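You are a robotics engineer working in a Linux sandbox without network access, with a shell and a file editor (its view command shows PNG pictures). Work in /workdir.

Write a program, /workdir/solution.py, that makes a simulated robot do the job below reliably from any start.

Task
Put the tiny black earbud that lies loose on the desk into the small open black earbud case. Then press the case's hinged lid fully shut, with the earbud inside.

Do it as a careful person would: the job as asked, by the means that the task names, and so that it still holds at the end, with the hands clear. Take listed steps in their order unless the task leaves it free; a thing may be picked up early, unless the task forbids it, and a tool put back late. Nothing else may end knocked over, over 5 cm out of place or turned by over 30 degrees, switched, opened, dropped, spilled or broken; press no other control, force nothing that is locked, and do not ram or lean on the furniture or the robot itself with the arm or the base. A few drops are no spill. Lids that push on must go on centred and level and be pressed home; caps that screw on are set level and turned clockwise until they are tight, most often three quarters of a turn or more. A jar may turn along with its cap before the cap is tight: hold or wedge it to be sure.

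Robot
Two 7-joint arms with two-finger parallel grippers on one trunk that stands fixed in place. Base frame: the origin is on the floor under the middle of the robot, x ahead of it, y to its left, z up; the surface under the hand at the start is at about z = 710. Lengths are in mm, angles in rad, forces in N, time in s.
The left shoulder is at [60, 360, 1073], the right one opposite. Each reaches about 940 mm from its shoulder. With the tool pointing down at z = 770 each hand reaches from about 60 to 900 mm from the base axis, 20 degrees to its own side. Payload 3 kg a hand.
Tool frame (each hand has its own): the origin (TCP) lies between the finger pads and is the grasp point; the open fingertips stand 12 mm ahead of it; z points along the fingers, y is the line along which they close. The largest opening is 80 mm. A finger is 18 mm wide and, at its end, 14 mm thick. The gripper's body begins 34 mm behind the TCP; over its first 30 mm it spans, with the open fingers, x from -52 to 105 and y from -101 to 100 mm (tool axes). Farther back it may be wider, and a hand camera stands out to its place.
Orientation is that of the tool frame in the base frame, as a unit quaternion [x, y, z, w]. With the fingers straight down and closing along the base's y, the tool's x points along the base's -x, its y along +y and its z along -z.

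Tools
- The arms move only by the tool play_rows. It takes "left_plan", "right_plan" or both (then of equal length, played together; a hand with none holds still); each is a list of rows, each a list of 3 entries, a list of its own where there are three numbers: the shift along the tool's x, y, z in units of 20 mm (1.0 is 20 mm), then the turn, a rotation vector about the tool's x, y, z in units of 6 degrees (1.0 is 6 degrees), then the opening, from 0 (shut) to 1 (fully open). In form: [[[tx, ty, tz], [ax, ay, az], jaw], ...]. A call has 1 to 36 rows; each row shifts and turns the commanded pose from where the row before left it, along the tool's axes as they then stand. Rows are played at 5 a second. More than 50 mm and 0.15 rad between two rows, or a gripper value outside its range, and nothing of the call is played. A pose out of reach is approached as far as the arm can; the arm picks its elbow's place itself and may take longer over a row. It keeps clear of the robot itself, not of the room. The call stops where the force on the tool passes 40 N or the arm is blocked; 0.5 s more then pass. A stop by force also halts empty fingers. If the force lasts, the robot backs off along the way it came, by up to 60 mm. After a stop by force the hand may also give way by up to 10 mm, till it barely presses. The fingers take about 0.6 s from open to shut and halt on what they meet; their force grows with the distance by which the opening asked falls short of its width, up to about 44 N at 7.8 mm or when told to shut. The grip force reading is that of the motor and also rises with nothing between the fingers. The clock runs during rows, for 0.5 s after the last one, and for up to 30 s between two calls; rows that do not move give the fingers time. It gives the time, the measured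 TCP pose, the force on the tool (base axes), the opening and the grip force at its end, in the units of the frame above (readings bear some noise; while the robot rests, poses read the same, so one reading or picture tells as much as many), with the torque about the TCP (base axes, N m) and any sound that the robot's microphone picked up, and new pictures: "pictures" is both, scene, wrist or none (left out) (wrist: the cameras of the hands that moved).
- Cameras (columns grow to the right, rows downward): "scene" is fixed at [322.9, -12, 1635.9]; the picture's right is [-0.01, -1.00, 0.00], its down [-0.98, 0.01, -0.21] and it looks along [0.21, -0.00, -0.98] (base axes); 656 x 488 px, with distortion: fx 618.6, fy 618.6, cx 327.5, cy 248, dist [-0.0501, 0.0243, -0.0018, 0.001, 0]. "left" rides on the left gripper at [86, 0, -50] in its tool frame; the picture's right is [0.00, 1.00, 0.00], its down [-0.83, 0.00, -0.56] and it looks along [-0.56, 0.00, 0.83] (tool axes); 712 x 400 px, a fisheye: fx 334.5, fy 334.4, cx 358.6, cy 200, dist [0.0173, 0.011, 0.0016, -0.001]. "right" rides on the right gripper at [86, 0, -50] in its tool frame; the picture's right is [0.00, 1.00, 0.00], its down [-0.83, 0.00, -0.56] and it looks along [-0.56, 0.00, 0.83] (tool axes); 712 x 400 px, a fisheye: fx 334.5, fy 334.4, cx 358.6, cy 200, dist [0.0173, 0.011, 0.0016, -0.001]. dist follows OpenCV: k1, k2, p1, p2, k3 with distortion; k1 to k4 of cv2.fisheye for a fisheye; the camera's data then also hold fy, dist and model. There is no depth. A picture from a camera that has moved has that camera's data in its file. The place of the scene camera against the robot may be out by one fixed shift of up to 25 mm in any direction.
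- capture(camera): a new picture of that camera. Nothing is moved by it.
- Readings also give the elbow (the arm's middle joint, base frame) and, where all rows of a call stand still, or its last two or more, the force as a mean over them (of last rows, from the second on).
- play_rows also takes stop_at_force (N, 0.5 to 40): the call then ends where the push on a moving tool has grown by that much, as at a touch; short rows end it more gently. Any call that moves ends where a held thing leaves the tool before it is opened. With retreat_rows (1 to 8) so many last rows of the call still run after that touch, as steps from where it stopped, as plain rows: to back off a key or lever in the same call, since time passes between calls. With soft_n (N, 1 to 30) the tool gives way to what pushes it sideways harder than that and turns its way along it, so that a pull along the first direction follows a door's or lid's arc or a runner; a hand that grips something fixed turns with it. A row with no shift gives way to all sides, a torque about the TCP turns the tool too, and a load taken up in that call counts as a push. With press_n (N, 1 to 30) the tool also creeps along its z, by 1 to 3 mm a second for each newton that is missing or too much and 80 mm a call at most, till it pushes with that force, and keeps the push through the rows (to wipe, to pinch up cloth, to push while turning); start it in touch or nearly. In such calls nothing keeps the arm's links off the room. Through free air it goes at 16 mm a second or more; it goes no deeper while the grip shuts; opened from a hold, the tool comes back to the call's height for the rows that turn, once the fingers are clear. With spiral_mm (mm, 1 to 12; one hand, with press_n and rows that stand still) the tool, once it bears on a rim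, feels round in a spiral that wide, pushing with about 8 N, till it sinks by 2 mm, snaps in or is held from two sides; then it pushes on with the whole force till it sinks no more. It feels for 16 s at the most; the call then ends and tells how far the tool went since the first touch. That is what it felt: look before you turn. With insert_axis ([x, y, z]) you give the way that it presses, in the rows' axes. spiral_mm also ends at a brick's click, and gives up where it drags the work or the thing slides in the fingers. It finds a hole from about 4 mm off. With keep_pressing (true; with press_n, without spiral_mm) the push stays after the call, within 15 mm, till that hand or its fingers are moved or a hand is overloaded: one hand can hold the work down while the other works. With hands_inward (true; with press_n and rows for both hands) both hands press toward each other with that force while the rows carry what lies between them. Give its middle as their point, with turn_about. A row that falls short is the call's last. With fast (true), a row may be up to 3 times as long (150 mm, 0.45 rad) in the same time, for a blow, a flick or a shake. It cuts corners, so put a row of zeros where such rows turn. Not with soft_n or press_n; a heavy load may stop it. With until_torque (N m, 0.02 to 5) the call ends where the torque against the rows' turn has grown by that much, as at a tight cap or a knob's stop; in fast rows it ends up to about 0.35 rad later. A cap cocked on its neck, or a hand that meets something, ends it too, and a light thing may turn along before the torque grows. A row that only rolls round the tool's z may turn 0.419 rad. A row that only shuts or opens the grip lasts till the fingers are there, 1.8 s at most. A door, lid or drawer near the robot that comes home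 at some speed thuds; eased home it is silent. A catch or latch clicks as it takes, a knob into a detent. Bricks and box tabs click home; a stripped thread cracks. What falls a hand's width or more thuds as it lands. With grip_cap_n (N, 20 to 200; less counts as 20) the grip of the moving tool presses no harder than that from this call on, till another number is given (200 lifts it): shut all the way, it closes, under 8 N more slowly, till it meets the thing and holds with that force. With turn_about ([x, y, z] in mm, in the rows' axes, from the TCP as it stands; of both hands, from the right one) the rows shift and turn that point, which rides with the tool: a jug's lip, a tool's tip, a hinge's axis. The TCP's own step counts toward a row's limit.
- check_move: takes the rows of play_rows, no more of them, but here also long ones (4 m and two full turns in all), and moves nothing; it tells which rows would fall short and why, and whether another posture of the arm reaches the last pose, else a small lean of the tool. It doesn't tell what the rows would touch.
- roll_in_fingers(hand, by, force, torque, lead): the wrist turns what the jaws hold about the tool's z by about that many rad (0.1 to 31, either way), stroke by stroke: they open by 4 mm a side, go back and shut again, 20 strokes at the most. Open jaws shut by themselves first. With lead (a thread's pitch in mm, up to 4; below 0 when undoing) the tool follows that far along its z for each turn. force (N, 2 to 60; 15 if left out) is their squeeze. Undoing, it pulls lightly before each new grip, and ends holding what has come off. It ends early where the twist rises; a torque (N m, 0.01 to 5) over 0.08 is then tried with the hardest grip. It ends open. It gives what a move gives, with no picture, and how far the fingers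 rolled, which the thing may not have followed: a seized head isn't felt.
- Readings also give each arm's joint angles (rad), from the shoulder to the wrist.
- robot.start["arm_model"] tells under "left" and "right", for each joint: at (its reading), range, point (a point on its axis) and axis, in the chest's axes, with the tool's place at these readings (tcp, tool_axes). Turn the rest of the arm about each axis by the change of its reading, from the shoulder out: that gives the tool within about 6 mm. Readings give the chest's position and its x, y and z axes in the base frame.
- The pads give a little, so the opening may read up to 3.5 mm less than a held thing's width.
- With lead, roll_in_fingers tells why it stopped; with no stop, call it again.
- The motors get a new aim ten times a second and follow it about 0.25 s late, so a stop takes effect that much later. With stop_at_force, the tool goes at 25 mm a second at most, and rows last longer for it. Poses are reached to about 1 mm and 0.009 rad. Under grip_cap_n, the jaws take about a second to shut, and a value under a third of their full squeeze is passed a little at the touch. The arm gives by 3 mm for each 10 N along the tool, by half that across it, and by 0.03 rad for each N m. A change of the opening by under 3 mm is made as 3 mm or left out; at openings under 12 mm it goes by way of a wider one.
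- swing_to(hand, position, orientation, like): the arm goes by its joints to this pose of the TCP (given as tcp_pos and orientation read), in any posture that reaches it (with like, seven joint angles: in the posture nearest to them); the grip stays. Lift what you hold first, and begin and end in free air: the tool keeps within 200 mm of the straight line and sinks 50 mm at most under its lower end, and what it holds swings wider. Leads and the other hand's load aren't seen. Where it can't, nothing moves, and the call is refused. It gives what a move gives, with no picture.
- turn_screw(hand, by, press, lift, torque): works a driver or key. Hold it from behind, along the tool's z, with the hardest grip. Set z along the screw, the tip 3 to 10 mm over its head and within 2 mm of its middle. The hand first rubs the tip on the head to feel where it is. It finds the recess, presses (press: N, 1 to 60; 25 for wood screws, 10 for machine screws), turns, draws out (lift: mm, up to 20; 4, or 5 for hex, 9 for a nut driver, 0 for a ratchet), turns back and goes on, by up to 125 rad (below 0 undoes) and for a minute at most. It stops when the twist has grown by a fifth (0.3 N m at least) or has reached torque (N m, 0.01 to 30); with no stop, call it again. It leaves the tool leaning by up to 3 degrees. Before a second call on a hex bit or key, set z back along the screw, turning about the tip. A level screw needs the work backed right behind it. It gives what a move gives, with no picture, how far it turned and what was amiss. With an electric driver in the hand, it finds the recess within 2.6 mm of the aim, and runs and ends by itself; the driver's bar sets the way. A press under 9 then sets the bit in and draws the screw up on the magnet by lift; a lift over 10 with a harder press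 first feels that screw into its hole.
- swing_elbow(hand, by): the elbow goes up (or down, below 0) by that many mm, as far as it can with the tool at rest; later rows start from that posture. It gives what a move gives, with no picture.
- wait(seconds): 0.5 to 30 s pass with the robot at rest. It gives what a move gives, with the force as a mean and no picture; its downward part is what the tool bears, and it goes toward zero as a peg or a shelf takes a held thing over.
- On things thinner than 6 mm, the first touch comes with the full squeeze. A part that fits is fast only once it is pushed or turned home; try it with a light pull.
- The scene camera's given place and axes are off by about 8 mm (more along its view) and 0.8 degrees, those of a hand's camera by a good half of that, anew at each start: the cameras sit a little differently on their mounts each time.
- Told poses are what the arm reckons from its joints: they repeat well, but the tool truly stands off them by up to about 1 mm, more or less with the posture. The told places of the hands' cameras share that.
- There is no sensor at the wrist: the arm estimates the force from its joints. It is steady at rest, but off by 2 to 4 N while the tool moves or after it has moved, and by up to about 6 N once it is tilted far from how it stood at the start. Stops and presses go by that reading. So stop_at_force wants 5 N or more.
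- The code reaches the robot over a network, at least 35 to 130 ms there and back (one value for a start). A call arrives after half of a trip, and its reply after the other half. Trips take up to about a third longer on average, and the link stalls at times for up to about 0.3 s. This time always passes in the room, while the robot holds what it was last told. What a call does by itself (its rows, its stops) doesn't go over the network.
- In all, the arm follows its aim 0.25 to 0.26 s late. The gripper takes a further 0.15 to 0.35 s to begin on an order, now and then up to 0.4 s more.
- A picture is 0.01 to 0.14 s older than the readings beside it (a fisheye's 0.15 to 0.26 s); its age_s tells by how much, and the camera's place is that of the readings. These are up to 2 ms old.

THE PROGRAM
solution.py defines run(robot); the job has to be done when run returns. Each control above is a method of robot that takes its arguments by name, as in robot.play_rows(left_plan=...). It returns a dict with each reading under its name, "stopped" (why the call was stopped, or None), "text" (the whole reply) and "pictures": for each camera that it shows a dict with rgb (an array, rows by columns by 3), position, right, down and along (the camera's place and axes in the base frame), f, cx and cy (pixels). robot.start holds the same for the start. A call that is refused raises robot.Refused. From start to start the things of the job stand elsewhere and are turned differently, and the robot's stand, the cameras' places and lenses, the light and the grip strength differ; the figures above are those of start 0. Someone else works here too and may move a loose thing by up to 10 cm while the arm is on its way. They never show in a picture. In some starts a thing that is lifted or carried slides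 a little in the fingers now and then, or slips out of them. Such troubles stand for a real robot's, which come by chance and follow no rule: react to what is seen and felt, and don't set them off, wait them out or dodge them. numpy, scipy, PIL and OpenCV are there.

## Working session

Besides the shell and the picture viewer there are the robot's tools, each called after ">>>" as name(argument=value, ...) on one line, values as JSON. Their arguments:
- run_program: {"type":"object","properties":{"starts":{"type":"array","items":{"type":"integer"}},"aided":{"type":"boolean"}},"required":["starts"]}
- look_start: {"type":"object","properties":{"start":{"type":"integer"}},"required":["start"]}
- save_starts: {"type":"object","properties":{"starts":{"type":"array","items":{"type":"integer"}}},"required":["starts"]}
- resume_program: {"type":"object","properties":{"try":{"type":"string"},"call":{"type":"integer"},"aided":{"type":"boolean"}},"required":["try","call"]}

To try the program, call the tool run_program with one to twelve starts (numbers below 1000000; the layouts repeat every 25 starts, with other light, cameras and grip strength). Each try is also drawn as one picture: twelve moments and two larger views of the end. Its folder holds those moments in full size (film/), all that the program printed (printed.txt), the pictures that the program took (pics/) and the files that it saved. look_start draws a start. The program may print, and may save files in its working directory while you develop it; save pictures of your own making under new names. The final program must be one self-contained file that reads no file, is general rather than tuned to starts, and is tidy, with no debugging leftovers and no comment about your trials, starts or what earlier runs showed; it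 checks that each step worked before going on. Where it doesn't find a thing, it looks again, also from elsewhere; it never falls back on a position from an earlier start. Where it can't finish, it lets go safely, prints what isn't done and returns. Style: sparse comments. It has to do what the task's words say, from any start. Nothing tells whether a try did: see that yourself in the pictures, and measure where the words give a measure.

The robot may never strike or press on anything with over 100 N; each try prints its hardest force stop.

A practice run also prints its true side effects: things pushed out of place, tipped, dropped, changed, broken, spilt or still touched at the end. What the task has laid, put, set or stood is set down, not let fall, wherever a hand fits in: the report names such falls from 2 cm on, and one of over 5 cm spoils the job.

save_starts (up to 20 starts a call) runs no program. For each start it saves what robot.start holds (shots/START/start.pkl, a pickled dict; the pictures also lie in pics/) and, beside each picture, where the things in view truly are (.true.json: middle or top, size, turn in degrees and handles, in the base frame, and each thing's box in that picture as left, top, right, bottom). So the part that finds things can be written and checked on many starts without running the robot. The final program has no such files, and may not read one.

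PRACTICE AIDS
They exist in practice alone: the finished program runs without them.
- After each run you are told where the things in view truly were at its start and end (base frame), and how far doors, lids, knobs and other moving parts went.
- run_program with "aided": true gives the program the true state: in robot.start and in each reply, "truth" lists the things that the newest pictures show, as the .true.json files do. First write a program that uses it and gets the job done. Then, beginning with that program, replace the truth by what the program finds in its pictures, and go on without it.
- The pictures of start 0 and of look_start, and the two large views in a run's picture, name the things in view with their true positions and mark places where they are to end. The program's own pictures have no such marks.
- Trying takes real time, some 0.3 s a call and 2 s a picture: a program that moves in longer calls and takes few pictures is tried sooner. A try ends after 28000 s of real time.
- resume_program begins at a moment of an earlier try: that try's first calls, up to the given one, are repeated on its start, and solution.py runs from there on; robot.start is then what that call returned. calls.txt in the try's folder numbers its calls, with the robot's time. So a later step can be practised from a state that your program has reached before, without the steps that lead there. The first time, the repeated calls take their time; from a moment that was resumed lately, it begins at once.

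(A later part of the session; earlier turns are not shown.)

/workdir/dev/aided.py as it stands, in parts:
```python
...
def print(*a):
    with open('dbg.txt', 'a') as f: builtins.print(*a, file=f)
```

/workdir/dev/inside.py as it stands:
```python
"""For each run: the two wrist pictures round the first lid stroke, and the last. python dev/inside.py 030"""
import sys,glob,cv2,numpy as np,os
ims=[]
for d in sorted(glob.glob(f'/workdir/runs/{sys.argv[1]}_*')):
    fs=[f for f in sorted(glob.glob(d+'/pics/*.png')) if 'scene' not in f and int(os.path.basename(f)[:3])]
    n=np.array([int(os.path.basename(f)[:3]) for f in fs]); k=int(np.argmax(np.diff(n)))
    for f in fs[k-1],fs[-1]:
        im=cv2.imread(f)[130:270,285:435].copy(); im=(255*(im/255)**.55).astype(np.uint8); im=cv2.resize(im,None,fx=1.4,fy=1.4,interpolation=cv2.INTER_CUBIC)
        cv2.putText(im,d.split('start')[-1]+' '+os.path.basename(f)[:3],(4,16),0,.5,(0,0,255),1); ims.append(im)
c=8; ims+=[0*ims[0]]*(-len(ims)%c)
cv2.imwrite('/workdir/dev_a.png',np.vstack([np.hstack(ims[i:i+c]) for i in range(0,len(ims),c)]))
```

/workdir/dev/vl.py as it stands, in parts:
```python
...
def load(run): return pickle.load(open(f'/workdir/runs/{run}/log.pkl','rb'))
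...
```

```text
truly, at the start (base frame, mm): earbud middle [608.0, -72.0, 716.0], turned 69.0 degrees; earbud case middle [518.0, 112.0, 720.0], turned 79.0 degrees; earbud case lid middle [491.0, 117.0, 747.0], turned to 100.0 degrees (shut 0.0, open 100.0); microphone mute button middle [571.0, 141.0, 893.0], slid to -0.0 (shut 0.0, open 2.0); microphone forearm middle [656.0, 240.0, 884.0], turned to -0.0 degrees (shut -40.0, open 60.0); microphone arm middle [585.0, 246.0, 813.0], turned to 0.0 degrees (shut -50.0, open 15.0); microphone middle [564.0, 124.0, 860.0], turned to -0.0 degrees (shut -10.0, open 45.0); brown phone middle [807.0, -159.0, 828.0], turned 1.0 degrees; headset middle [650.0, 385.0, 801.0], turned -90.0 degrees; steel tumbler middle [761.0, 6.0, 796.0], turned -90.0 degrees; esc key middle [651.0, -293.0, 734.0], slid to -0.0 (shut 0.0, open 3.0); tick key middle [632.0, -293.0, 733.0], slid to -0.0 (shut 0.0, open 3.0); tab key middle [613.0, -298.0, 732.0], slid to -0.0 (shut 0.0, open 3.0); function one key middle [651.0, -312.0, 734.0], slid to -0.0 (shut 0.0, open 3.0); caps key middle [594.0, -301.0, 731.0], slid to -0.0 (shut 0.0, open 3.0); one key middle [632.0, -312.0, 733.0], slid to -0.0 (shut 0.0, open 3.0)
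truly, at the end (base frame, mm): earbud case middle [482.0, 113.0, 720.0], turned 88.0 degrees; earbud case lid middle [482.0, 113.0, 736.0], turned to -0.0 degrees (shut 0.0, open 100.0); aluminium wrist rest middle [493.0, -440.0, 722.0], turned -90.0 degrees; microphone arm middle [585.0, 246.0, 813.0], turned to 0.0 degrees (shut -50.0, open 15.0); microphone forearm middle [656.0, 240.0, 884.0], turned to -0.0 degrees (shut -40.0, open 60.0); space key middle [556.0, -415.0, 729.0], slid to -0.0 (shut 0.0, open 3.0); right alt key middle [556.0, -483.0, 729.0], slid to -0.0 (shut 0.0, open 3.0); fn key middle [556.0, -502.0, 729.0], slid to -0.0 (shut 0.0, open 3.0); n key middle [575.0, -431.0, 730.0], slid to -0.0 (shut 0.0, open 3.0); m key middle [575.0, -450.0, 730.0], slid to -0.0 (shut 0.0, open 3.0); right ctrl key middle [556.0, -521.0, 729.0], slid to -0.0 (shut 0.0, open 3.0); b key middle [575.0, -412.0, 730.0], slid to -0.0 (shut 0.0, open 3.0); comma key middle [575.0, -469.0, 730.0], slid to -0.0 (shut 0.0, open 3.0); microphone mute button middle [571.0, 141.0, 893.0], slid to -0.0 (shut 0.0, open 2.0); v key middle [575.0, -393.0, 730.0], slid to -0.0 (shut 0.0, open 3.0); dot key middle [575.0, -488.0, 730.0], slid to -0.0 (shut 0.0, open 3.0)
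truly, parts that move: earbud case lid turns from 0 (shut) to 100 (open) degrees: 100 at the start, -0 to 100 on the way, -0 at the end; microphone mute button slides from 0 (shut) to 2 (open) mm: -0 at the start, -0 to -0 on the way, -0 at the end; microphone forearm turns from -40 (shut) to 60 (open) degrees: -0 at the start, -0 to -0 on the way, -0 at the end; microphone arm turns from -50 (shut) to 15 (open) degrees: 0 at the start, 0 to 0 on the way, 0 at the end; microphone turns from -10 (shut) to 45 (open) degrees: -0 at the start, -0 to -0 on the way, -0 at the end; esc key slides from 0 (shut) to 3 (open) mm: -0 at the start, -0 to -0 on the way, -0 at the end; tick key slides from 0 (shut) to 3 (open) mm: -0 at the start, -0 to -0 on the way, -0 at the end; tab key slides from 0 (shut) to 3 (open) mm: -0 at the start, -0 to -0 on the way, -0 at the end
Trying again: the finger did not meet the lid.
Done: the earbud is in the case and the lid is shut.

start 600: the program ran to its end; ended at 139 s after 55 calls; force stops 0; side effects: none; picture: runs/051_start600/film.png
truly, at the start (base frame, mm): earbud middle [641.0, -9.0, 716.0], turned -13.0 degrees; earbud case middle [559.0, -15.0, 720.0], turned 133.0 degrees; earbud case lid middle [539.0, -34.0, 747.0], turned to 100.0 degrees (shut 0.0, open 100.0); microphone mute button middle [571.0, 141.0, 893.0], slid to -0.0 (shut 0.0, open 2.0); microphone middle [564.0, 124.0, 860.0], turned to -0.0 degrees (shut -10.0, open 45.0); microphone forearm middle [656.0, 240.0, 884.0], turned to -0.0 degrees (shut -40.0, open 60.0); microphone arm middle [585.0, 246.0, 813.0], turned to 0.0 degrees (shut -50.0, open 15.0); brown phone middle [807.0, -159.0, 828.0], turned 1.0 degrees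; tick key middle [632.0, -293.0, 733.0], slid to -0.0 (shut 0.0, open 3.0); esc key middle [651.0, -293.0, 734.0], slid to -0.0 (shut 0.0, open 3.0); tab key middle [613.0, -298.0, 732.0], slid to -0.0 (shut 0.0, open 3.0); one key middle [632.0, -312.0, 733.0], slid to -0.0 (shut 0.0, open 3.0); function one key middle [651.0, -312.0, 734.0], slid to -0.0 (shut 0.0, open 3.0); caps key middle [594.0, -301.0, 731.0], slid to -0.0 (shut 0.0, open 3.0); q key middle [613.0, -322.0, 732.0], slid to -0.0 (shut 0.0, open 3.0); two key middle [632.0, -331.0, 733.0], slid to -0.0 (shut 0.0, open 3.0)
truly, at the end (base frame, mm): earbud case middle [554.0, -21.0, 720.0], turned 126.0 degrees; earbud case lid middle [554.0, -21.0, 736.0], turned to -0.0 degrees (shut 0.0, open 100.0); aluminium wrist rest middle [493.0, -440.0, 722.0], turned -90.0 degrees; microphone arm middle [585.0, 246.0, 813.0], turned to 0.0 degrees (shut -50.0, open 15.0); microphone forearm middle [656.0, 240.0, 884.0], turned to -0.0 degrees (shut -40.0, open 60.0); space key middle [556.0, -415.0, 729.0], slid to -0.0 (shut 0.0, open 3.0); right alt key middle [556.0, -483.0, 729.0], slid to -0.0 (shut 0.0, open 3.0); fn key middle [556.0, -502.0, 729.0], slid to -0.0 (shut 0.0, open 3.0); microphone mute button middle [571.0, 141.0, 893.0], slid to -0.0 (shut 0.0, open 2.0); n key middle [575.0, -431.0, 730.0], slid to -0.0 (shut 0.0, open 3.0); m key middle [575.0, -450.0, 730.0], slid to -0.0 (shut 0.0, open 3.0); right ctrl key middle [556.0, -521.0, 729.0], slid to -0.0 (shut 0.0, open 3.0); b key middle [575.0, -412.0, 730.0], slid to -0.0 (shut 0.0, open 3.0); comma key middle [575.0, -469.0, 730.0], slid to -0.0 (shut 0.0, open 3.0); v key middle [575.0, -393.0, 730.0], slid to -0.0 (shut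 0.0, open 3.0); dot key middle [575.0, -488.0, 730.0], slid to -0.0 (shut 0.0, open 3.0)
truly, parts that move: earbud case lid turns from 0 (shut) to 100 (open) degrees: 100 at the start, -0 to 100 on the way, -0 at the end; microphone mute button slides from 0 (shut) to 2 (open) mm: -0 at the start, -0 to -0 on the way, -0 at the end; microphone turns from -10 (shut) to 45 (open) degrees: -0 at the start, -0 to -0 on the way, -0 at the end; microphone forearm turns from -40 (shut) to 60 (open) degrees: -0 at the start, -0 to -0 on the way, -0 at the end; microphone arm turns from -50 (shut) to 15 (open) degrees: 0 at the start, 0 to 0 on the way, 0 at the end; tick key slides from 0 (shut) to 3 (open) mm: -0 at the start, -0 to -0 on the way, -0 at the end; esc key slides from 0 (shut) to 3 (open) mm: -0 at the start, -0 to -0 on the way, -0 at the end; tab key slides from 0 (shut) to 3 (open) mm: -0 at the start, -0 to -0 on the way, -0 at the end
Done: the earbud is in the case and the lid is shut.

start 602: the program ran to its end; ended at 196 s after 71 calls; force stops 0; side effects: none; picture: runs/051_start602/film.png
truly, at the start (base frame, mm): earbud middle [449.0, 42.0, 716.0], turned 146.0 degrees; earbud case middle [613.0, -41.0, 720.0], turned 7.0 degrees; earbud case lid middle [610.0, -14.0, 747.0], turned to 100.0 degrees (shut 0.0, open 100.0); microphone mute button middle [521.0, 90.0, 893.0], slid to -0.0 (shut 0.0, open 2.0); microphone forearm middle [606.0, 190.0, 884.0], turned to -0.0 degrees (shut -40.0, open 60.0); microphone middle [514.0, 74.0, 860.0], turned to -0.0 degrees (shut -10.0, open 45.0); microphone arm middle [535.0, 196.0, 813.0], turned to 0.0 degrees (shut -50.0, open 15.0); headset middle [600.0,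 335.0, 801.0], turned -90.0 degrees; brown phone middle [757.0, -209.0, 828.0], turned 1.0 degrees; steel tumbler middle [711.0, -44.0, 796.0], turned -90.0 degrees; tick key middle [582.0, -344.0, 733.0], slid to -0.0 (shut 0.0, open 3.0); tab key middle [563.0, -348.0, 732.0], slid to -0.0 (shut 0.0, open 3.0); caps key middle [544.0, -351.0, 731.0], slid to -0.0 (shut 0.0, open 3.0); left ctrl key middle [506.0, -346.0, 729.0], slid to -0.0 (shut 0.0, open 3.0); esc key middle [601.0, -344.0, 734.0], slid to -0.0 (shut 0.0, open 3.0); left shift key middle [525.0, -355.0, 730.0], slid to -0.0 (shut 0.0, open 3.0)
truly, at the end (base frame, mm): earbud middle [594.0, -58.0, 720.0], turned -107.0 degrees; earbud case middle [592.0, -58.0, 720.0], turned -15.0 degrees; earbud case lid middle [592.0, -58.0, 736.0], turned to -0.0 degrees (shut 0.0, open 100.0); aluminium wrist rest middle [443.0, -490.0, 722.0], turned -90.0 degrees; space key middle [506.0, -465.0, 729.0], slid to -0.0 (shut 0.0, open 3.0); left alt key middle [506.0, -393.0, 729.0], slid to -0.0 (shut 0.0, open 3.0); v key middle [525.0, -443.0, 730.0], slid to -0.0 (shut 0.0, open 3.0); c key middle [525.0, -424.0, 730.0], slid to -0.0 (shut 0.0, open 3.0); b key middle [525.0, -462.0, 730.0], slid to -0.0 (shut 0.0, open 3.0); sys key middle [506.0, -370.0, 729.0], slid to -0.0 (shut 0.0, open 3.0); x key middle [525.0, -405.0, 730.0], slid to -0.0 (shut 0.0, open 3.0); n key middle [525.0, -481.0, 730.0], slid to -0.0 (shut 0.0, open 3.0); z key middle [525.0, -386.0, 730.0], slid to -0.0 (shut 0.0, open 3.0); m key middle [525.0, -500.0, 730.0], slid to -0.0 (shut 0.0, open 3.0); right alt key middle [506.0, -534.0, 729.0], slid to -0.0 (shut 0.0, open 3.0); left ctrl key middle [506.0, -346.0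, 729.0], slid to -0.0 (shut 0.0, open 3.0)
truly, parts that move: earbud case lid turns from 0 (shut) to 100 (open) degrees: 100 at the start, 0 to 100 on the way, -0 at the end; microphone mute button slides from 0 (shut) to 2 (open) mm: -0 at the start, -0 to -0 on the way, -0 at the end; microphone forearm turns from -40 (shut) to 60 (open) degrees: -0 at the start, -0 to -0 on the way, -0 at the end; microphone turns from -10 (shut) to 45 (open) degrees: -0 at the start, -0 to -0 on the way, -0 at the end; microphone arm turns from -50 (shut) to 15 (open) degrees: 0 at the start, 0 to 0 on the way, 0 at the end; tick key slides from 0 (shut) to 3 (open) mm: -0 at the start, -0 to -0 on the way, -0 at the end; tab key slides from 0 (shut) to 3 (open) mm: -0 at the start, -0 to -0 on the way, -0 at the end; caps key slides from 0 (shut) to 3 (open) mm: -0 at the start, -0 to -0 on the way, -0 at the end
Done: the earbud is in the case and the lid is shut.

start 603: the program ran to its end; ended at 244 s after 87 calls; force stops 0; side effects: none; picture: runs/051_start603/film.png
truly, at the start (base frame, mm): earbud middle [568.0, 4.0, 716.0], turned -78.0 degrees; earbud case middle [483.0, 115.0, 720.0], turned 179.0 degrees; earbud case lid middle [482.0, 88.0, 747.0], turned to 100.0 degrees (shut 0.0, open 100.0); microphone mute button middle [571.0, 191.0, 893.0], slid to -0.0 (shut 0.0, open 2.0); microphone middle [564.0, 174.0, 860.0], turned to -0.0 degrees (shut -10.0, open 45.0); microphone forearm middle [656.0, 290.0, 884.0], turned to -0.0 degrees (shut -40.0, open 60.0); microphone arm middle [585.0, 296.0, 813.0], turned to 0.0 degrees (shut -50.0, open 15.0); left ctrl key middle [556.0, -246.0, 729.0], slid to -0.0 (shut 0.0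, open 3.0); left shift key middle [575.0, -255.0, 730.0], slid to -0.0 (shut 0.0, open 3.0); caps key middle [594.0, -251.0, 731.0], slid to -0.0 (shut 0.0, open 3.0); tab key middle [613.0, -248.0, 732.0], slid to -0.0 (shut 0.0, open 3.0); sys key middle [556.0, -270.0, 729.0], slid to -0.0 (shut 0.0, open 3.0); tick key middle [632.0, -243.0, 733.0], slid to -0.0 (shut 0.0, open 3.0); esc key middle [651.0, -243.0, 734.0], slid to -0.0 (shut 0.0, open 3.0); a key middle [594.0, -277.0, 731.0], slid to -0.0 (shut 0.0, open 3.0); q key middle [613.0, -272.0, 732.0], slid to -0.0 (shut 0.0, open 3.0)
truly, at the end (base frame, mm): earbud middle [483.0, 110.0, 720.0], turned -92.0 degrees; earbud case middle [482.0, 116.0, 720.0], turned 179.0 degrees; earbud case lid middle [482.0, 116.0, 736.0], turned to -0.0 degrees (shut 0.0, open 100.0); microphone arm middle [585.0, 296.0, 813.0], turned to 0.0 degrees (shut -50.0, open 15.0); microphone mute button middle [571.0, 191.0, 893.0], slid to -0.0 (shut 0.0, open 2.0); microphone forearm middle [656.0, 290.0, 884.0], turned to -0.0 degrees (shut -40.0, open 60.0); aluminium wrist rest middle [493.0, -390.0, 722.0], turned -90.0 degrees; microphone middle [564.0, 174.0, 860.0], turned to -0.0 degrees (shut -10.0, open 45.0); right alt key middle [556.0, -433.0, 729.0], slid to -0.0 (shut 0.0, open 3.0); fn key middle [556.0, -452.0, 729.0], slid to -0.0 (shut 0.0, open 3.0); right ctrl key middle [556.0, -471.0, 729.0], slid to -0.0 (shut 0.0, open 3.0); left key middle [556.0, -490.0, 729.0], slid to -0.0 (shut 0.0, open 3.0); down key middle [556.0, -509.0, 729.0], slid to -0.0 (shut 0.0, open 3.0); space key middle [556.0, -365.0, 729.0], slid to -0.0 (shut 0.0, open 3.0); dot key middle [575.0, -438.0, 730.0], slid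 to -0.0 (shut 0.0, open 3.0); slash key middle [575.0, -457.0, 730.0], slid to -0.0 (shut 0.0, open 3.0)
truly, parts that move: earbud case lid turns from 0 (shut) to 100 (open) degrees: 100 at the start, -0 to 100 on the way, -0 at the end; microphone mute button slides from 0 (shut) to 2 (open) mm: -0 at the start, -0 to -0 on the way, -0 at the end; microphone turns from -10 (shut) to 45 (open) degrees: -0 at the start, -0 to -0 on the way, -0 at the end; microphone forearm turns from -40 (shut) to 60 (open) degrees: -0 at the start, -0 to -0 on the way, -0 at the end; microphone arm turns from -50 (shut) to 15 (open) degrees: 0 at the start, 0 to 0 on the way, 0 at the end; left ctrl key slides from 0 (shut) to 3 (open) mm: -0 at the start, -0 to -0 on the way, -0 at the end; left shift key slides from 0 (shut) to 3 (open) mm: -0 at the start, -0 to -0 on the way, -0 at the end; caps key slides from 0 (shut) to 3 (open) mm: -0 at the start, -0 to -0 on the way, -0 at the end
Trying again: the case is not seen where it was.
Done: the earbud is in the case and the lid is shut.

start 604: the program ran to its end; ended at 169 s after 64 calls; force stops 0; side effects: none; picture: runs/051_start604/film.png
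truly, at the start (base frame, mm): earbud middle [644.0, -54.0, 716.0], turned 143.0 degrees; earbud case middle [554.0, -12.0, 720.0], turned 176.0 degrees; earbud case lid middle [552.0, -39.0, 747.0], turned to 100.0 degrees (shut 0.0, open 100.0); microphone forearm middle [706.0, 190.0, 884.0], turned to -0.0 degrees (shut -40.0, open 60.0); microphone mute button middle [621.0, 90.0, 893.0], slid to -0.0 (shut 0.0, open 2.0); microphone arm middle [635.0, 196.0, 813.0], turned to 0.0 degrees (shut -50.0, open 15.0); microphone middle [614.0, 74.0, 860.0], turned to -0.0 degrees (shut -10.0, open 45.0); left ctrl key middle [606.0, -346.0, 729.0], slid to -0.0 (shut 0.0, open 3.0); left shift key middle [625.0, -356.0, 730.0], slid to -0.0 (shut 0.0, open 3.0); caps key middle [644.0, -351.0, 731.0], slid to -0.0 (shut 0.0, open 3.0); tab key middle [663.0, -348.0, 732.0], slid to -0.0 (shut 0.0, open 3.0); sys key middle [606.0, -370.0, 729.0], slid to -0.0 (shut 0.0, open 3.0); tick key middle [682.0, -344.0, 733.0], slid to -0.0 (shut 0.0, open 3.0); headset middle [700.0, 335.0, 801.0], turned -90.0 degrees; esc key middle [701.0, -344.0, 734.0], slid to -0.0 (shut 0.0, open 3.0); a key middle [644.0, -377.0, 731.0], slid to -0.0 (shut 0.0, open 3.0)
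truly, at the end (base frame, mm): earbud case middle [539.0, -41.0, 720.0], turned 173.0 degrees; earbud case lid middle [539.0, -41.0, 736.0], turned to -0.0 degrees (shut 0.0, open 100.0); aluminium wrist rest middle [543.0, -490.0, 722.0], turned -90.0 degrees; space key middle [606.0, -465.0, 729.0], slid to -0.0 (shut 0.0, open 3.0); left alt key middle [606.0, -393.0, 729.0], slid to -0.0 (shut 0.0, open 3.0); sys key middle [606.0, -370.0, 729.0], slid to -0.0 (shut 0.0, open 3.0); v key middle [625.0, -443.0, 730.0], slid to -0.0 (shut 0.0, open 3.0); c key middle [625.0, -424.0, 730.0], slid to -0.0 (shut 0.0, open 3.0); b key middle [625.0, -462.0, 730.0], slid to -0.0 (shut 0.0, open 3.0); left ctrl key middle [606.0, -346.0, 729.0], slid to -0.0 (shut 0.0, open 3.0); right alt key middle [606.0, -534.0, 729.0], slid to -0.0 (shut 0.0, open 3.0); x key middle [625.0, -405.0, 730.0], slid to -0.0 (shut 0.0, open 3.0); n key middle [625.0, -481.0, 730.0], slid to -0.0 (shut 0.0, open 3.0); z key middle [625.0, -386.0, 730.0], slid to -0.0 (shut 0.0, open 3.0); m key middle [625.0, -500.0, 730.0], slid to -0.0 (shut 0.0, open 3.0); fn key middle [606.0, -553.0, 729.0], slid to -0.0 (shut 0.0, open 3.0)
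truly, parts that move: earbud case lid turns from 0 (shut) to 100 (open) degrees: 100 at the start, -0 to 100 on the way, -0 at the end; microphone forearm turns from -40 (shut) to 60 (open) degrees: -0 at the start, -0 to -0 on the way, -0 at the end; microphone mute button slides from 0 (shut) to 2 (open) mm: -0 at the start, -0 to -0 on the way, -0 at the end; microphone arm turns from -50 (shut) to 15 (open) degrees: 0 at the start, 0 to 0 on the way, 0 at the end; microphone turns from -10 (shut) to 45 (open) degrees: -0 at the start, -0 to -0 on the way, -0 at the end; left ctrl key slides from 0 (shut) to 3 (open) mm: -0 at the start, -0 to -0 on the way, -0 at the end; left shift key slides from 0 (shut) to 3 (open) mm: -0 at the start, -0 to -0 on the way, -0 at the end; caps key slides from 0 (shut) to 3 (open) mm: -0 at the start, -0 to -0 on the way, -0 at the end
Done: the earbud is in the case and the lid is shut.

start 606: the program ran to its end; ended at 157 s after 65 calls; force stops 0; side effects: none; picture: runs/051_start606/film.png
truly, at the start (base frame, mm): earbud middle [524.0, 9.0, 716.0], turned 24.0 degrees; earbud case middle [476.0, 72.0, 720.0], turned 16.0 degrees; earbud case lid middle [469.0, 98.0, 747.0], turned to 100.0 degrees (shut 0.0, open 100.0); microphone forearm middle [656.0, 290.0, 884.0], turned to -0.0 degrees (shut -40.0, open 60.0); microphone mute button middle [571.0, 191.0, 893.0], slid to -0.0 (shut 0.0, open 2.0); microphone arm middle [585.0, 296.0, 813.0], turned to 0.0 degrees (shut -50.0, open 15.0); microphone middle [564.0, 174.0, 860.0], turned to -0.0 degrees (shut -10.0, open 45.0); brown phone middle [807.0, -109.0, 828.0], turned 1.0 degrees; headset middle [650.0, 435.0, 801.0],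 turned -90.0 degrees; tick key middle [632.0, -243.0, 733.0], slid to -0.0 (shut 0.0, open 3.0); tab key middle [613.0, -248.0, 732.0], slid to -0.0 (shut 0.0, open 3.0); caps key middle [594.0, -251.0, 731.0], slid to -0.0 (shut 0.0, open 3.0); left ctrl key middle [556.0, -246.0, 729.0], slid to -0.0 (shut 0.0, open 3.0); esc key middle [651.0, -243.0, 734.0], slid to -0.0 (shut 0.0, open 3.0); left shift key middle [575.0, -255.0, 730.0], slid to -0.0 (shut 0.0, open 3.0); one key middle [632.0, -262.0, 733.0], slid to -0.0 (shut 0.0, open 3.0)
truly, at the end (base frame, mm): earbud middle [471.0, 89.0, 720.0], turned 22.0 degrees; earbud case middle [473.0, 82.0, 720.0], turned 22.0 degrees; earbud case lid middle [473.0, 82.0, 736.0], turned to -0.0 degrees (shut 0.0, open 100.0); microphone arm middle [585.0, 296.0, 813.0], turned to 0.0 degrees (shut -50.0, open 15.0); microphone mute button middle [571.0, 191.0, 893.0], slid to -0.0 (shut 0.0, open 2.0); microphone forearm middle [656.0, 290.0, 884.0], turned to -0.0 degrees (shut -40.0, open 60.0); aluminium wrist rest middle [493.0, -390.0, 722.0], turned -90.0 degrees; microphone middle [564.0, 174.0, 860.0], turned to -0.0 degrees (shut -10.0, open 45.0); right alt key middle [556.0, -433.0, 729.0], slid to -0.0 (shut 0.0, open 3.0); fn key middle [556.0, -452.0, 729.0], slid to -0.0 (shut 0.0, open 3.0); right ctrl key middle [556.0, -471.0, 729.0], slid to -0.0 (shut 0.0, open 3.0); left key middle [556.0, -490.0, 729.0], slid to -0.0 (shut 0.0, open 3.0); down key middle [556.0, -509.0, 729.0], slid to -0.0 (shut 0.0, open 3.0); space key middle [556.0, -365.0, 729.0], slid to -0.0 (shut 0.0, open 3.0); dot key middle [575.0, -438.0, 730.0], slid to -0.0 (shut 0.0, open 3.0); slash key middle [575.0,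 -457.0, 730.0], slid to -0.0 (shut 0.0, open 3.0)
truly, parts that move: earbud case lid turns from 0 (shut) to 100 (open) degrees: 100 at the start, -0 to 100 on the way, -0 at the end; microphone forearm turns from -40 (shut) to 60 (open) degrees: -0 at the start, -0 to -0 on the way, -0 at the end; microphone mute button slides from 0 (shut) to 2 (open) mm: -0 at the start, -0 to -0 on the way, -0 at the end; microphone arm turns from -50 (shut) to 15 (open) degrees: 0 at the start, 0 to 0 on the way, 0 at the end; microphone turns from -10 (shut) to 45 (open) degrees: -0 at the start, -0 to -0 on the way, -0 at the end; tick key slides from 0 (shut) to 3 (open) mm: -0 at the start, -0 to -0 on the way, -0 at the end; tab key slides from 0 (shut) to 3 (open) mm: -0 at the start, -0 to -0 on the way, -0 at the end; caps key slides from 0 (shut) to 3 (open) mm: -0 at the start, -0 to -0 on the way, -0 at the end
Done: the earbud is in the case and the lid is shut.

start 609: the program ran to its end; ended at 145 s after 54 calls; force stops 0; side effects: none; picture: runs/051_start609/film.png
truly, at the start (base frame, mm): earbud middle [567.0, 13.0, 716.0], turned -142.0 degrees; earbud case middle [473.0, 2.0, 720.0], turned 171.0 degrees; earbud case lid middle [469.0, -25.0, 747.0], turned to 100.0 degrees (shut 0.0, open 100.0); microphone forearm middle [556.0, 240.0, 884.0], turned to -0.0 degrees (shut -40.0, open 60.0); microphone mute button middle [471.0, 140.0, 893.0], slid to -0.0 (shut 0.0, open 2.0); esc key middle [551.0, -294.0, 734.0], slid to -0.0 (shut 0.0, open 3.0); function one key middle [551.0, -313.0, 734.0], slid to -0.0 (shut 0.0, open 3.0); tick key middle [532.0, -294.0, 733.0], slid to -0.0 (shut 0.0, open 3.0); one key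 middle [532.0, -313.0, 733.0], slid to -0.0 (shut 0.0, open 3.0); function two key middle [551.0, -332.0, 734.0], slid to -0.0 (shut 0.0, open 3.0); brown phone middle [707.0, -159.0, 828.0], turned 1.0 degrees; tab key middle [513.0, -298.0, 732.0], slid to -0.0 (shut 0.0, open 3.0); two key middle [532.0, -332.0, 733.0], slid to -0.0 (shut 0.0, open 3.0); q key middle [513.0, -322.0, 732.0], slid to -0.0 (shut 0.0, open 3.0); function three key middle [551.0, -351.0, 734.0], slid to -0.0 (shut 0.0, open 3.0); caps key middle [494.0, -301.0, 731.0], slid to -0.0 (shut 0.0, open 3.0)
truly, at the end (base frame, mm): earbud middle [459.0, -6.0, 720.0], turned -95.0 degrees; earbud case middle [472.0, -2.0, 720.0], turned 175.0 degrees; earbud case lid middle [472.0, -2.0, 736.0], turned to -0.0 degrees (shut 0.0, open 100.0); microphone forearm middle [556.0, 240.0, 884.0], turned to -0.0 degrees (shut -40.0, open 60.0); microphone arm middle [485.0, 246.0, 813.0], turned to 0.0 degrees (shut -50.0, open 15.0); headset middle [550.0, 385.0, 801.0], turned -90.0 degrees; space key middle [456.0, -415.0, 729.0], slid to -0.0 (shut 0.0, open 3.0); aluminium wrist rest middle [393.0, -440.0, 722.0], turned -90.0 degrees; right alt key middle [456.0, -484.0, 729.0], slid to -0.0 (shut 0.0, open 3.0); n key middle [475.0, -431.0, 730.0], slid to -0.0 (shut 0.0, open 3.0); m key middle [475.0, -450.0, 730.0], slid to -0.0 (shut 0.0, open 3.0); b key middle [475.0, -412.0, 730.0], slid to -0.0 (shut 0.0, open 3.0); comma key middle [475.0, -469.0, 730.0], slid to -0.0 (shut 0.0, open 3.0); fn key middle [456.0, -503.0, 729.0], slid to -0.0 (shut 0.0, open 3.0); microphone mute button middle [471.0, 140.0, 893.0], slid to -0.0 (shut 0.0, open 2.0); v key middle [475.0, -393.0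, 730.0], slid to -0.0 (shut 0.0, open 3.0)
truly, parts that move: earbud case lid turns from 0 (shut) to 100 (open) degrees: 100 at the start, -0 to 100 on the way, -0 at the end; microphone forearm turns from -40 (shut) to 60 (open) degrees: -0 at the start, -0 to -0 on the way, -0 at the end; microphone mute button slides from 0 (shut) to 2 (open) mm: -0 at the start, -0 to -0 on the way, -0 at the end; esc key slides from 0 (shut) to 3 (open) mm: -0 at the start, -0 to -0 on the way, -0 at the end; function one key slides from 0 (shut) to 3 (open) mm: -0 at the start, -0 to -0 on the way, -0 at the end; tick key slides from 0 (shut) to 3 (open) mm: -0 at the start, -0 to -0 on the way, -0 at the end; one key slides from 0 (shut) to 3 (open) mm: -0 at the start, -0 to -0 on the way, -0 at the end; function two key slides from 0 (shut) to 3 (open) mm: -0 at the start, -0 to -0 on the way, -0 at the end
Done: the earbud is in the case and the lid is shut.

start 610: the program ran to its end; ended at 143 s after 57 calls; force stops 0; side effects: none; picture: runs/051_start610/film.png
truly, at the start (base frame, mm): earbud middle [515.0, -61.0, 716.0], turned -140.0 degrees; earbud case middle [425.0, 32.0, 720.0], turned -34.0 degrees; earbud case lid middle [440.0, 54.0, 747.0], turned to 100.0 degrees (shut 0.0, open 100.0); microphone mute button middle [521.0, 140.0, 893.0], slid to -0.0 (shut 0.0, open 2.0); microphone forearm middle [606.0, 240.0, 884.0], turned to -0.0 degrees (shut -40.0, open 60.0); microphone middle [514.0, 124.0, 860.0], turned to -0.0 degrees (shut -10.0, open 45.0); microphone arm middle [535.0, 246.0, 813.0], turned to 0.0 degrees (shut -50.0, open 15.0); tick key middle [582.0, -294.0, 733.0], slid to -0.0 (shut 0.0, open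 3.0); esc key middle [601.0, -294.0, 734.0], slid to -0.0 (shut 0.0, open 3.0); tab key middle [563.0, -298.0, 732.0], slid to -0.0 (shut 0.0, open 3.0); one key middle [582.0, -313.0, 733.0], slid to -0.0 (shut 0.0, open 3.0); function one key middle [601.0, -313.0, 734.0], slid to -0.0 (shut 0.0, open 3.0); caps key middle [544.0, -301.0, 731.0], slid to -0.0 (shut 0.0, open 3.0); brown phone middle [757.0, -159.0, 828.0], turned 1.0 degrees; q key middle [563.0, -322.0, 732.0], slid to -0.0 (shut 0.0, open 3.0); two key middle [582.0, -332.0, 733.0], slid to -0.0 (shut 0.0, open 3.0)
truly, at the end (base frame, mm): earbud middle [424.0, 29.0, 720.0], turned 147.0 degrees; earbud case middle [426.0, 32.0, 720.0], turned -33.0 degrees; earbud case lid middle [426.0, 32.0, 736.0], turned to -0.0 degrees (shut 0.0, open 100.0); microphone forearm middle [606.0, 240.0, 884.0], turned to -0.0 degrees (shut -40.0, open 60.0); microphone arm middle [535.0, 246.0, 813.0], turned to 0.0 degrees (shut -50.0, open 15.0); aluminium wrist rest middle [443.0, -440.0, 722.0], turned -90.0 degrees; space key middle [506.0, -415.0, 729.0], slid to -0.0 (shut 0.0, open 3.0); right alt key middle [506.0, -484.0, 729.0], slid to -0.0 (shut 0.0, open 3.0); headset middle [600.0, 385.0, 801.0], turned -90.0 degrees; fn key middle [506.0, -503.0, 729.0], slid to -0.0 (shut 0.0, open 3.0); m key middle [525.0, -450.0, 730.0], slid to -0.0 (shut 0.0, open 3.0); n key middle [525.0, -431.0, 730.0], slid to -0.0 (shut 0.0, open 3.0); microphone mute button middle [521.0, 140.0, 893.0], slid to -0.0 (shut 0.0, open 2.0); comma key middle [525.0, -469.0, 730.0], slid to -0.0 (shut 0.0, open 3.0); b key middle [525.0, -412.0, 730.0], slid to -0.0 (shut 0.0, open 3.0); dot key middle [525.0, -488.0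, 730.0], slid to -0.0 (shut 0.0, open 3.0)
truly, parts that move: earbud case lid turns from 0 (shut) to 100 (open) degrees: 100 at the start, -0 to 100 on the way, -0 at the end; microphone mute button slides from 0 (shut) to 2 (open) mm: -0 at the start, -0 to -0 on the way, -0 at the end; microphone forearm turns from -40 (shut) to 60 (open) degrees: -0 at the start, -0 to -0 on the way, -0 at the end; microphone turns from -10 (shut) to 45 (open) degrees: -0 at the start, -0 to -0 on the way, -0 at the end; microphone arm turns from -50 (shut) to 15 (open) degrees: 0 at the start, 0 to 0 on the way, 0 at the end; tick key slides from 0 (shut) to 3 (open) mm: -0 at the start, -0 to -0 on the way, -0 at the end; esc key slides from 0 (shut) to 3 (open) mm: -0 at the start, -0 to -0 on the way, -0 at the end; tab key slides from 0 (shut) to 3 (open) mm: -0 at the start, -0 to -0 on the way, -0 at the end
Done: the earbud is in the case and the lid is shut.

start 612: the program ran to its end; ended at 130 s after 55 calls; force stops 0; side effects: none; picture: runs/051_start612/film.png
truly, at the start (base frame, mm): earbud middle [407.0, -101.0, 716.0], turned -37.0 degrees; earbud case middle [514.0, -100.0, 720.0], turned -105.0 degrees; earbud case lid middle [540.0, -107.0, 747.0], turned to 100.0 degrees (shut 0.0, open 100.0); microphone mute button middle [521.0, 90.0, 893.0], slid to -0.0 (shut 0.0, open 2.0); microphone middle [514.0, 74.0, 860.0], turned to -0.0 degrees (shut -10.0, open 45.0); microphone forearm middle [606.0, 190.0, 884.0], turned to -0.0 degrees (shut -40.0, open 60.0); microphone arm middle [535.0, 196.0, 813.0], turned to 0.0 degrees (shut -50.0, open 15.0); f key middle [544.0, -434.0, 731.0], slid to -0.0 (shut 0.0, open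 3.0); g key middle [544.0, -453.0, 731.0], slid to -0.0 (shut 0.0, open 3.0); t key middle [563.0, -448.0, 732.0], slid to -0.0 (shut 0.0, open 3.0); v key middle [525.0, -443.0, 730.0], slid to -0.0 (shut 0.0, open 3.0); r key middle [563.0, -429.0, 732.0], slid to -0.0 (shut 0.0, open 3.0); c key middle [525.0, -424.0, 730.0], slid to -0.0 (shut 0.0, open 3.0); d key middle [544.0, -415.0, 731.0], slid to -0.0 (shut 0.0, open 3.0); b key middle [525.0, -462.0, 730.0], slid to -0.0 (shut 0.0, open 3.0); h key middle [544.0, -472.0, 731.0], slid to -0.0 (shut 0.0, open 3.0)
truly, at the end (base frame, mm): earbud middle [515.0, -98.0, 720.0], turned -116.0 degrees; earbud case middle [516.0, -100.0, 720.0], turned -105.0 degrees; earbud case lid middle [516.0, -100.0, 736.0], turned to -0.0 degrees (shut 0.0, open 100.0); aluminium wrist rest middle [443.0, -490.0, 722.0], turned -90.0 degrees; space key middle [506.0, -465.0, 729.0], slid to -0.0 (shut 0.0, open 3.0); left alt key middle [506.0, -393.0, 729.0], slid to -0.0 (shut 0.0, open 3.0); v key middle [525.0, -443.0, 730.0], slid to -0.0 (shut 0.0, open 3.0); c key middle [525.0, -424.0, 730.0], slid to -0.0 (shut 0.0, open 3.0); b key middle [525.0, -462.0, 730.0], slid to -0.0 (shut 0.0, open 3.0); sys key middle [506.0, -370.0, 729.0], slid to -0.0 (shut 0.0, open 3.0); x key middle [525.0, -405.0, 730.0], slid to -0.0 (shut 0.0, open 3.0); n key middle [525.0, -481.0, 730.0], slid to -0.0 (shut 0.0, open 3.0); z key middle [525.0, -386.0, 730.0], slid to -0.0 (shut 0.0, open 3.0); m key middle [525.0, -500.0, 730.0], slid to -0.0 (shut 0.0, open 3.0); left ctrl key middle [506.0, -346.0, 729.0], slid to -0.0 (shut 0.0, open 3.0); f key middle [544.0, -434.0, 731.0], slid to -0.0 (shut 0.0, open 3.0)
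truly, parts that move: earbud case lid turns from 0 (shut) to 100 (open) degrees: 100 at the start, -0 to 100 on the way, -0 at the end; microphone mute button slides from 0 (shut) to 2 (open) mm: -0 at the start, -0 to -0 on the way, -0 at the end; microphone turns from -10 (shut) to 45 (open) degrees: -0 at the start, -0 to -0 on the way, -0 at the end; microphone forearm turns from -40 (shut) to 60 (open) degrees: -0 at the start, -0 to -0 on the way, -0 at the end; microphone arm turns from -50 (shut) to 15 (open) degrees: 0 at the start, 0 to 0 on the way, 0 at the end; f key slides from 0 (shut) to 3 (open) mm: -0 at the start, -0 to -0 on the way, -0 at the end; g key slides from 0 (shut) to 3 (open) mm: -0 at the start, -0 to -0 on the way, -0 at the end; t key slides from 0 (shut) to 3 (open) mm: -0 at the start, -0 to -0 on the way, -0 at the end
Done: the earbud is in the case and the lid is shut.
```

```bash
cd /workdir/dev; python inside.py 051; awk '{printf "%s:%s:%s ", $1,$2,substr($4,1,1)}' ../runs/051_start646/calls.txt; echo; ls ../runs/051_start646/film; python - <<'E'
import json,glob
for f in sorted(glob.glob('/workdir/runs/051_start646/pics/*.json')):
    d=json.load(open(f)); print(f[-14:-5],d.get('position'),d.get('along'))
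E
```

```text
1:3.2:p 2:5.0:p 3:7.9:p 4:9.0:w 5:9.1:c 6:15.2:p 7:16.3:w 8:16.4:c 9:20.0:p 10:21.1:w 11:21.1:c 12:55.9:p 13:57.1:w 14:57.2:c 15:58.2:p 16:60.0:p 17:63.8:p 18:67.8:p 19:69.0:p 20:71.0:p 21:72.4:p 22:74.5:p 23:75.5:w 24:75.6:c 25:111.2:p 26:112.3:w 27:112.4:c 28:113.6:w 29:114.6:p 30:119.6:p 31:120.6:w 32:120.7:c 33:138.8:p 34:139.9:w 35:139.9:c 36:141.2:p 37:142.5:p 38:144.6:p 39:147.9:p 40:149.0:w 41:149.1:c 42:169.6:p 43:170.7:w 44:170.8:c 45:171.9:p 46:173.2:p 47:175.8:p 48:179.8:p 49:180.8:w 50:180.9:c 51:197.2:p 52:198.3:w 53:198.3:c 54:199.4:p 55:200.7:p 56:202.9:p 57:206.4:p 58:207.4:w 59:207.5:c 60:218.7:p 61:219.7:w 62:219.8:c 63:220.9:p 64:222.9:p 65:226.9:p 66:228.5:p 67:230.7:p 68:232.4:p 69:234.4:p 70:236.0:p 71:242.3:p 72:243.4:w 73:243.5:c 74:251.9:p 75:253.0:w 76:253.1:c 77:262.0:p 78:263.1:w 79:263.1:c 80:264.2:p 81:266.2:p 82:270.1:p 83:271.8:p 84:272.9:w 85:272.9:c 86:287.8:p 87:290.8:p 88:291.9:w 89:292.0:c 90:293.1:p 91:294.3:p 92:296.4:p 93:297.6:p 94:304.7:p 95:305.7:w 96:305.8:c 97:315.2:p 98:316.2:w 99:316.3:c 100:317.5:p 101:319.5:p 102:321.3:p 103:322.7:p 104:324.1:p 105:325.4:p 106:331.8:p 107:333.2:p 108:334.7:p 109:335.7:w 110:335.8:c 111:365.6:p 112:366.6:p 113:372.1:p 114:373.2:w 115:373.3:c 116:381.0:p 117:382.0:w 118:382.1:c 119:392.4:p 120:393.5:w 121:393.6:c 122:394.7:p 123:396.9:p 124:400.1:p 125:405.1:p 126:406.1:p 127:408.1:p 128:409.7:p 129:414.9:p 130:416.0:w 131:416.1:c 132:424.1:p 
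00_0s.png
01_15s.png
02_64s.png
03_74s.png
04_120s.png
05_148s.png
06_197s.png
07_231s.png
08_262s.png
09_305s.png
10_392s.png
11_424s.png
/000_left [413.1, 356.3, 1054.4] [0.5643, 0.0003, -0.8256]
000_right [562.6, -141.6, 1039.3] [0.5639, 0.0013, -0.8258]
000_scene [436.5, 91.5, 1680.8] [-0.1518, -0.1023, -0.9831]
006_right [419.7, -214.3, 1166.6] [-0.002, 0.2465, -0.9691]
010_right [272.9, 20.1, 1098.7] [0.2447, -0.0027, -0.9696]
014_right [380.1, -140.0, 975.5] [0.0, 0.5657, -0.8246]
018_right [576.3, 84.4, 826.4] [-0.5362, 0.356, -0.7654]
031_right [535.1, 57.8, 965.5] [-0.2897, 0.0198, -0.9569]
035_right [410.6, -46.3, 751.8] [-0.0923, 0.8958, -0.4348]
041_right [471.3, -9.8, 964.8] [-0.0326, 0.2983, -0.9539]
045_right [609.5, 127.2, 782.0] [-0.6697, 0.2659, -0.6933]
052_right [561.2, 95.2, 919.3] [-0.237, 0.1829, -0.9541]
056_right [461.8, 201.2, 818.6] [0.3592, -0.1102, -0.9267]
063_right [494.9, 183.5, 887.5] [0.2612, -0.2746, -0.9254]
067_right [486.3, 195.2, 817.9] [0.3717, -0.0723, -0.9256]
073_right [486.2, 155.8, 965.3] [0.2882, -0.0542, -0.9561]
077_right [346.7, -143.0, 822.7] [0.075, 0.3698, -0.9261]
090_right [558.7, 74.3, 919.6] [-0.002, 0.2945, -0.9557]
093_right [634.6, 124.7, 963.4] [-0.2896, 0.05, -0.9558]
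097_right [470.0, -69.6, 795.3] [-0.6316, 0.1332, -0.7637]
103_right [471.1, -68.7, 795.3] [-0.6315, 0.1334, -0.7638]
108_right [548.3, 227.0, 796.1] [-0.0055, -0.6469, -0.7626]
116_right [603.0, 104.7, 892.4] [-0.2402, 0.1723, -0.9553]
119_right [617.2, 100.4, 864.0] [-0.2912, 0.2404, -0.926]
131_right [600.2, 102.7, 891.9] [-0.2246, 0.1924, -0.9553]
/137_left [266.3, 17.8, 1098.8] [0.2482, -0.0002, -0.9687]
/140_left [419.3, -134.5, 976.1] [-0.1473, 0.5411, -0.828]
/144_left [519.8, 209.5, 837.6] [0.157, -0.2339, -0.9595]
/155_left [436.6, 162.3, 913.4] [0.337, -0.1631, -0.9273]
```

View /workdir/runs/051_start646/film.png

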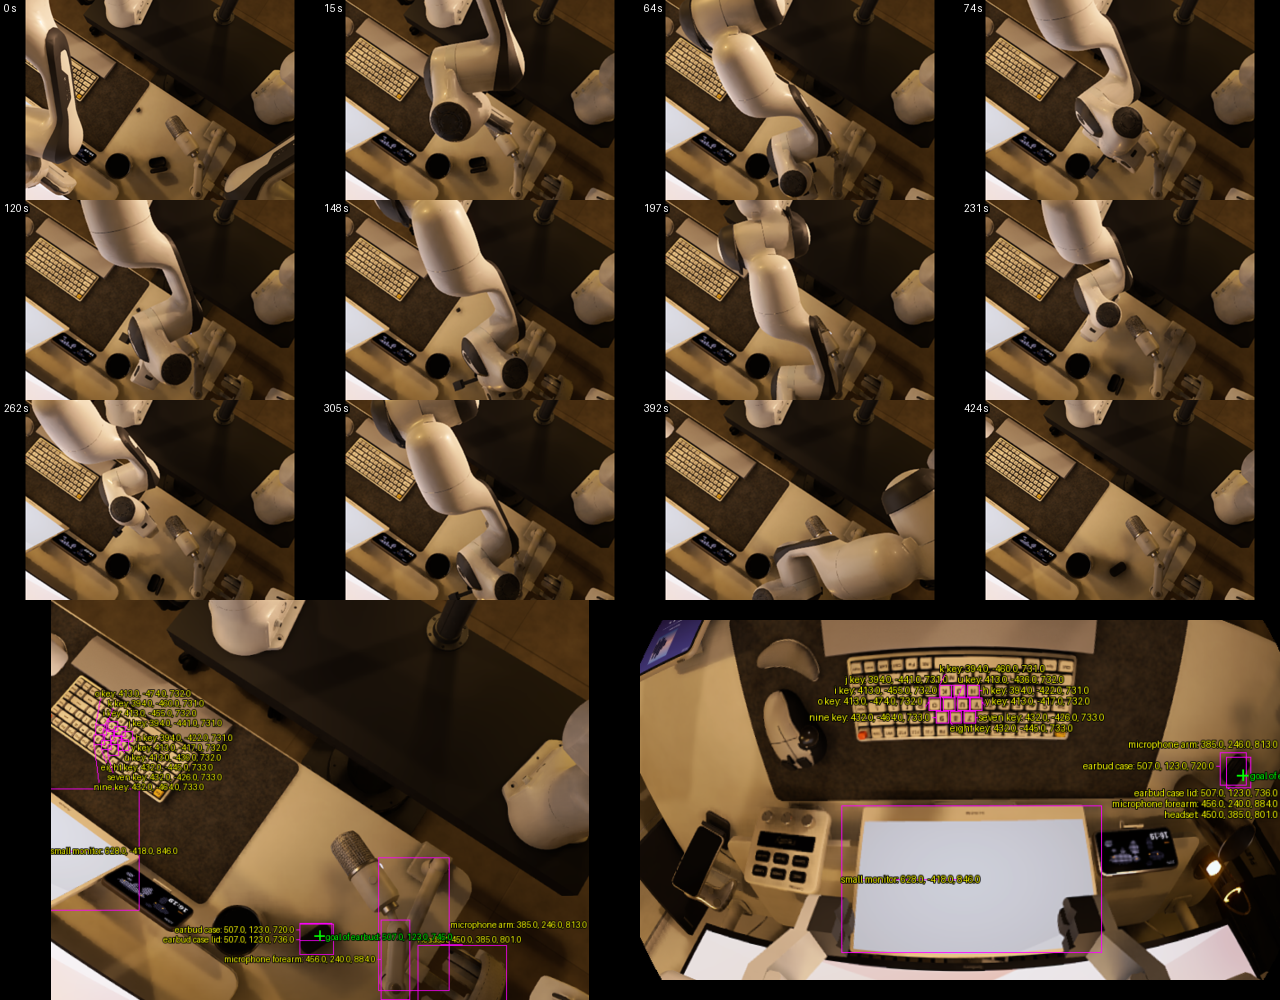

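View /workdir/dev_a.png

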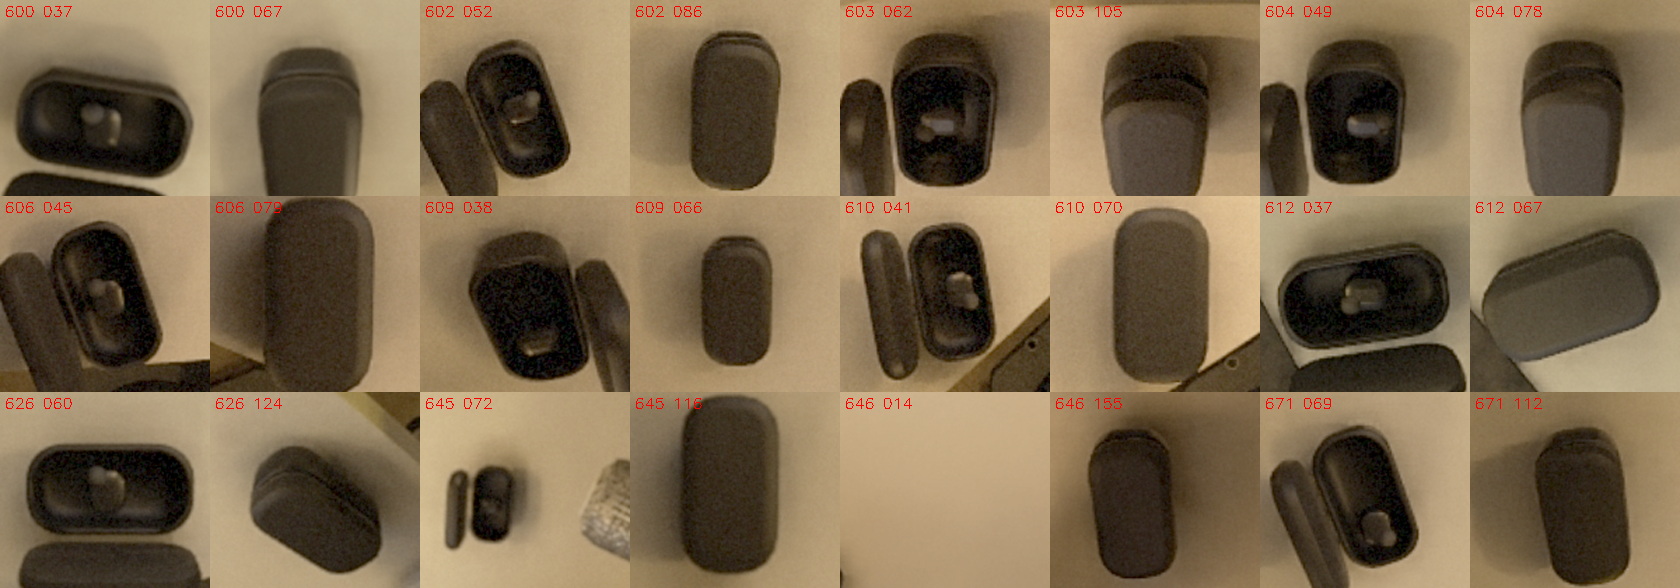

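```bash
cd /workdir; cat > solution.py <<'E'
def run(robot):
    s = robot.start
    for h in ("left", "right"):
        print(h, s[h + "_tcp_pos"], s[h + "_orientation"], s[h + "_joint angles"], s[h + "_ft_force"])
E
```

```text
(no output)
```

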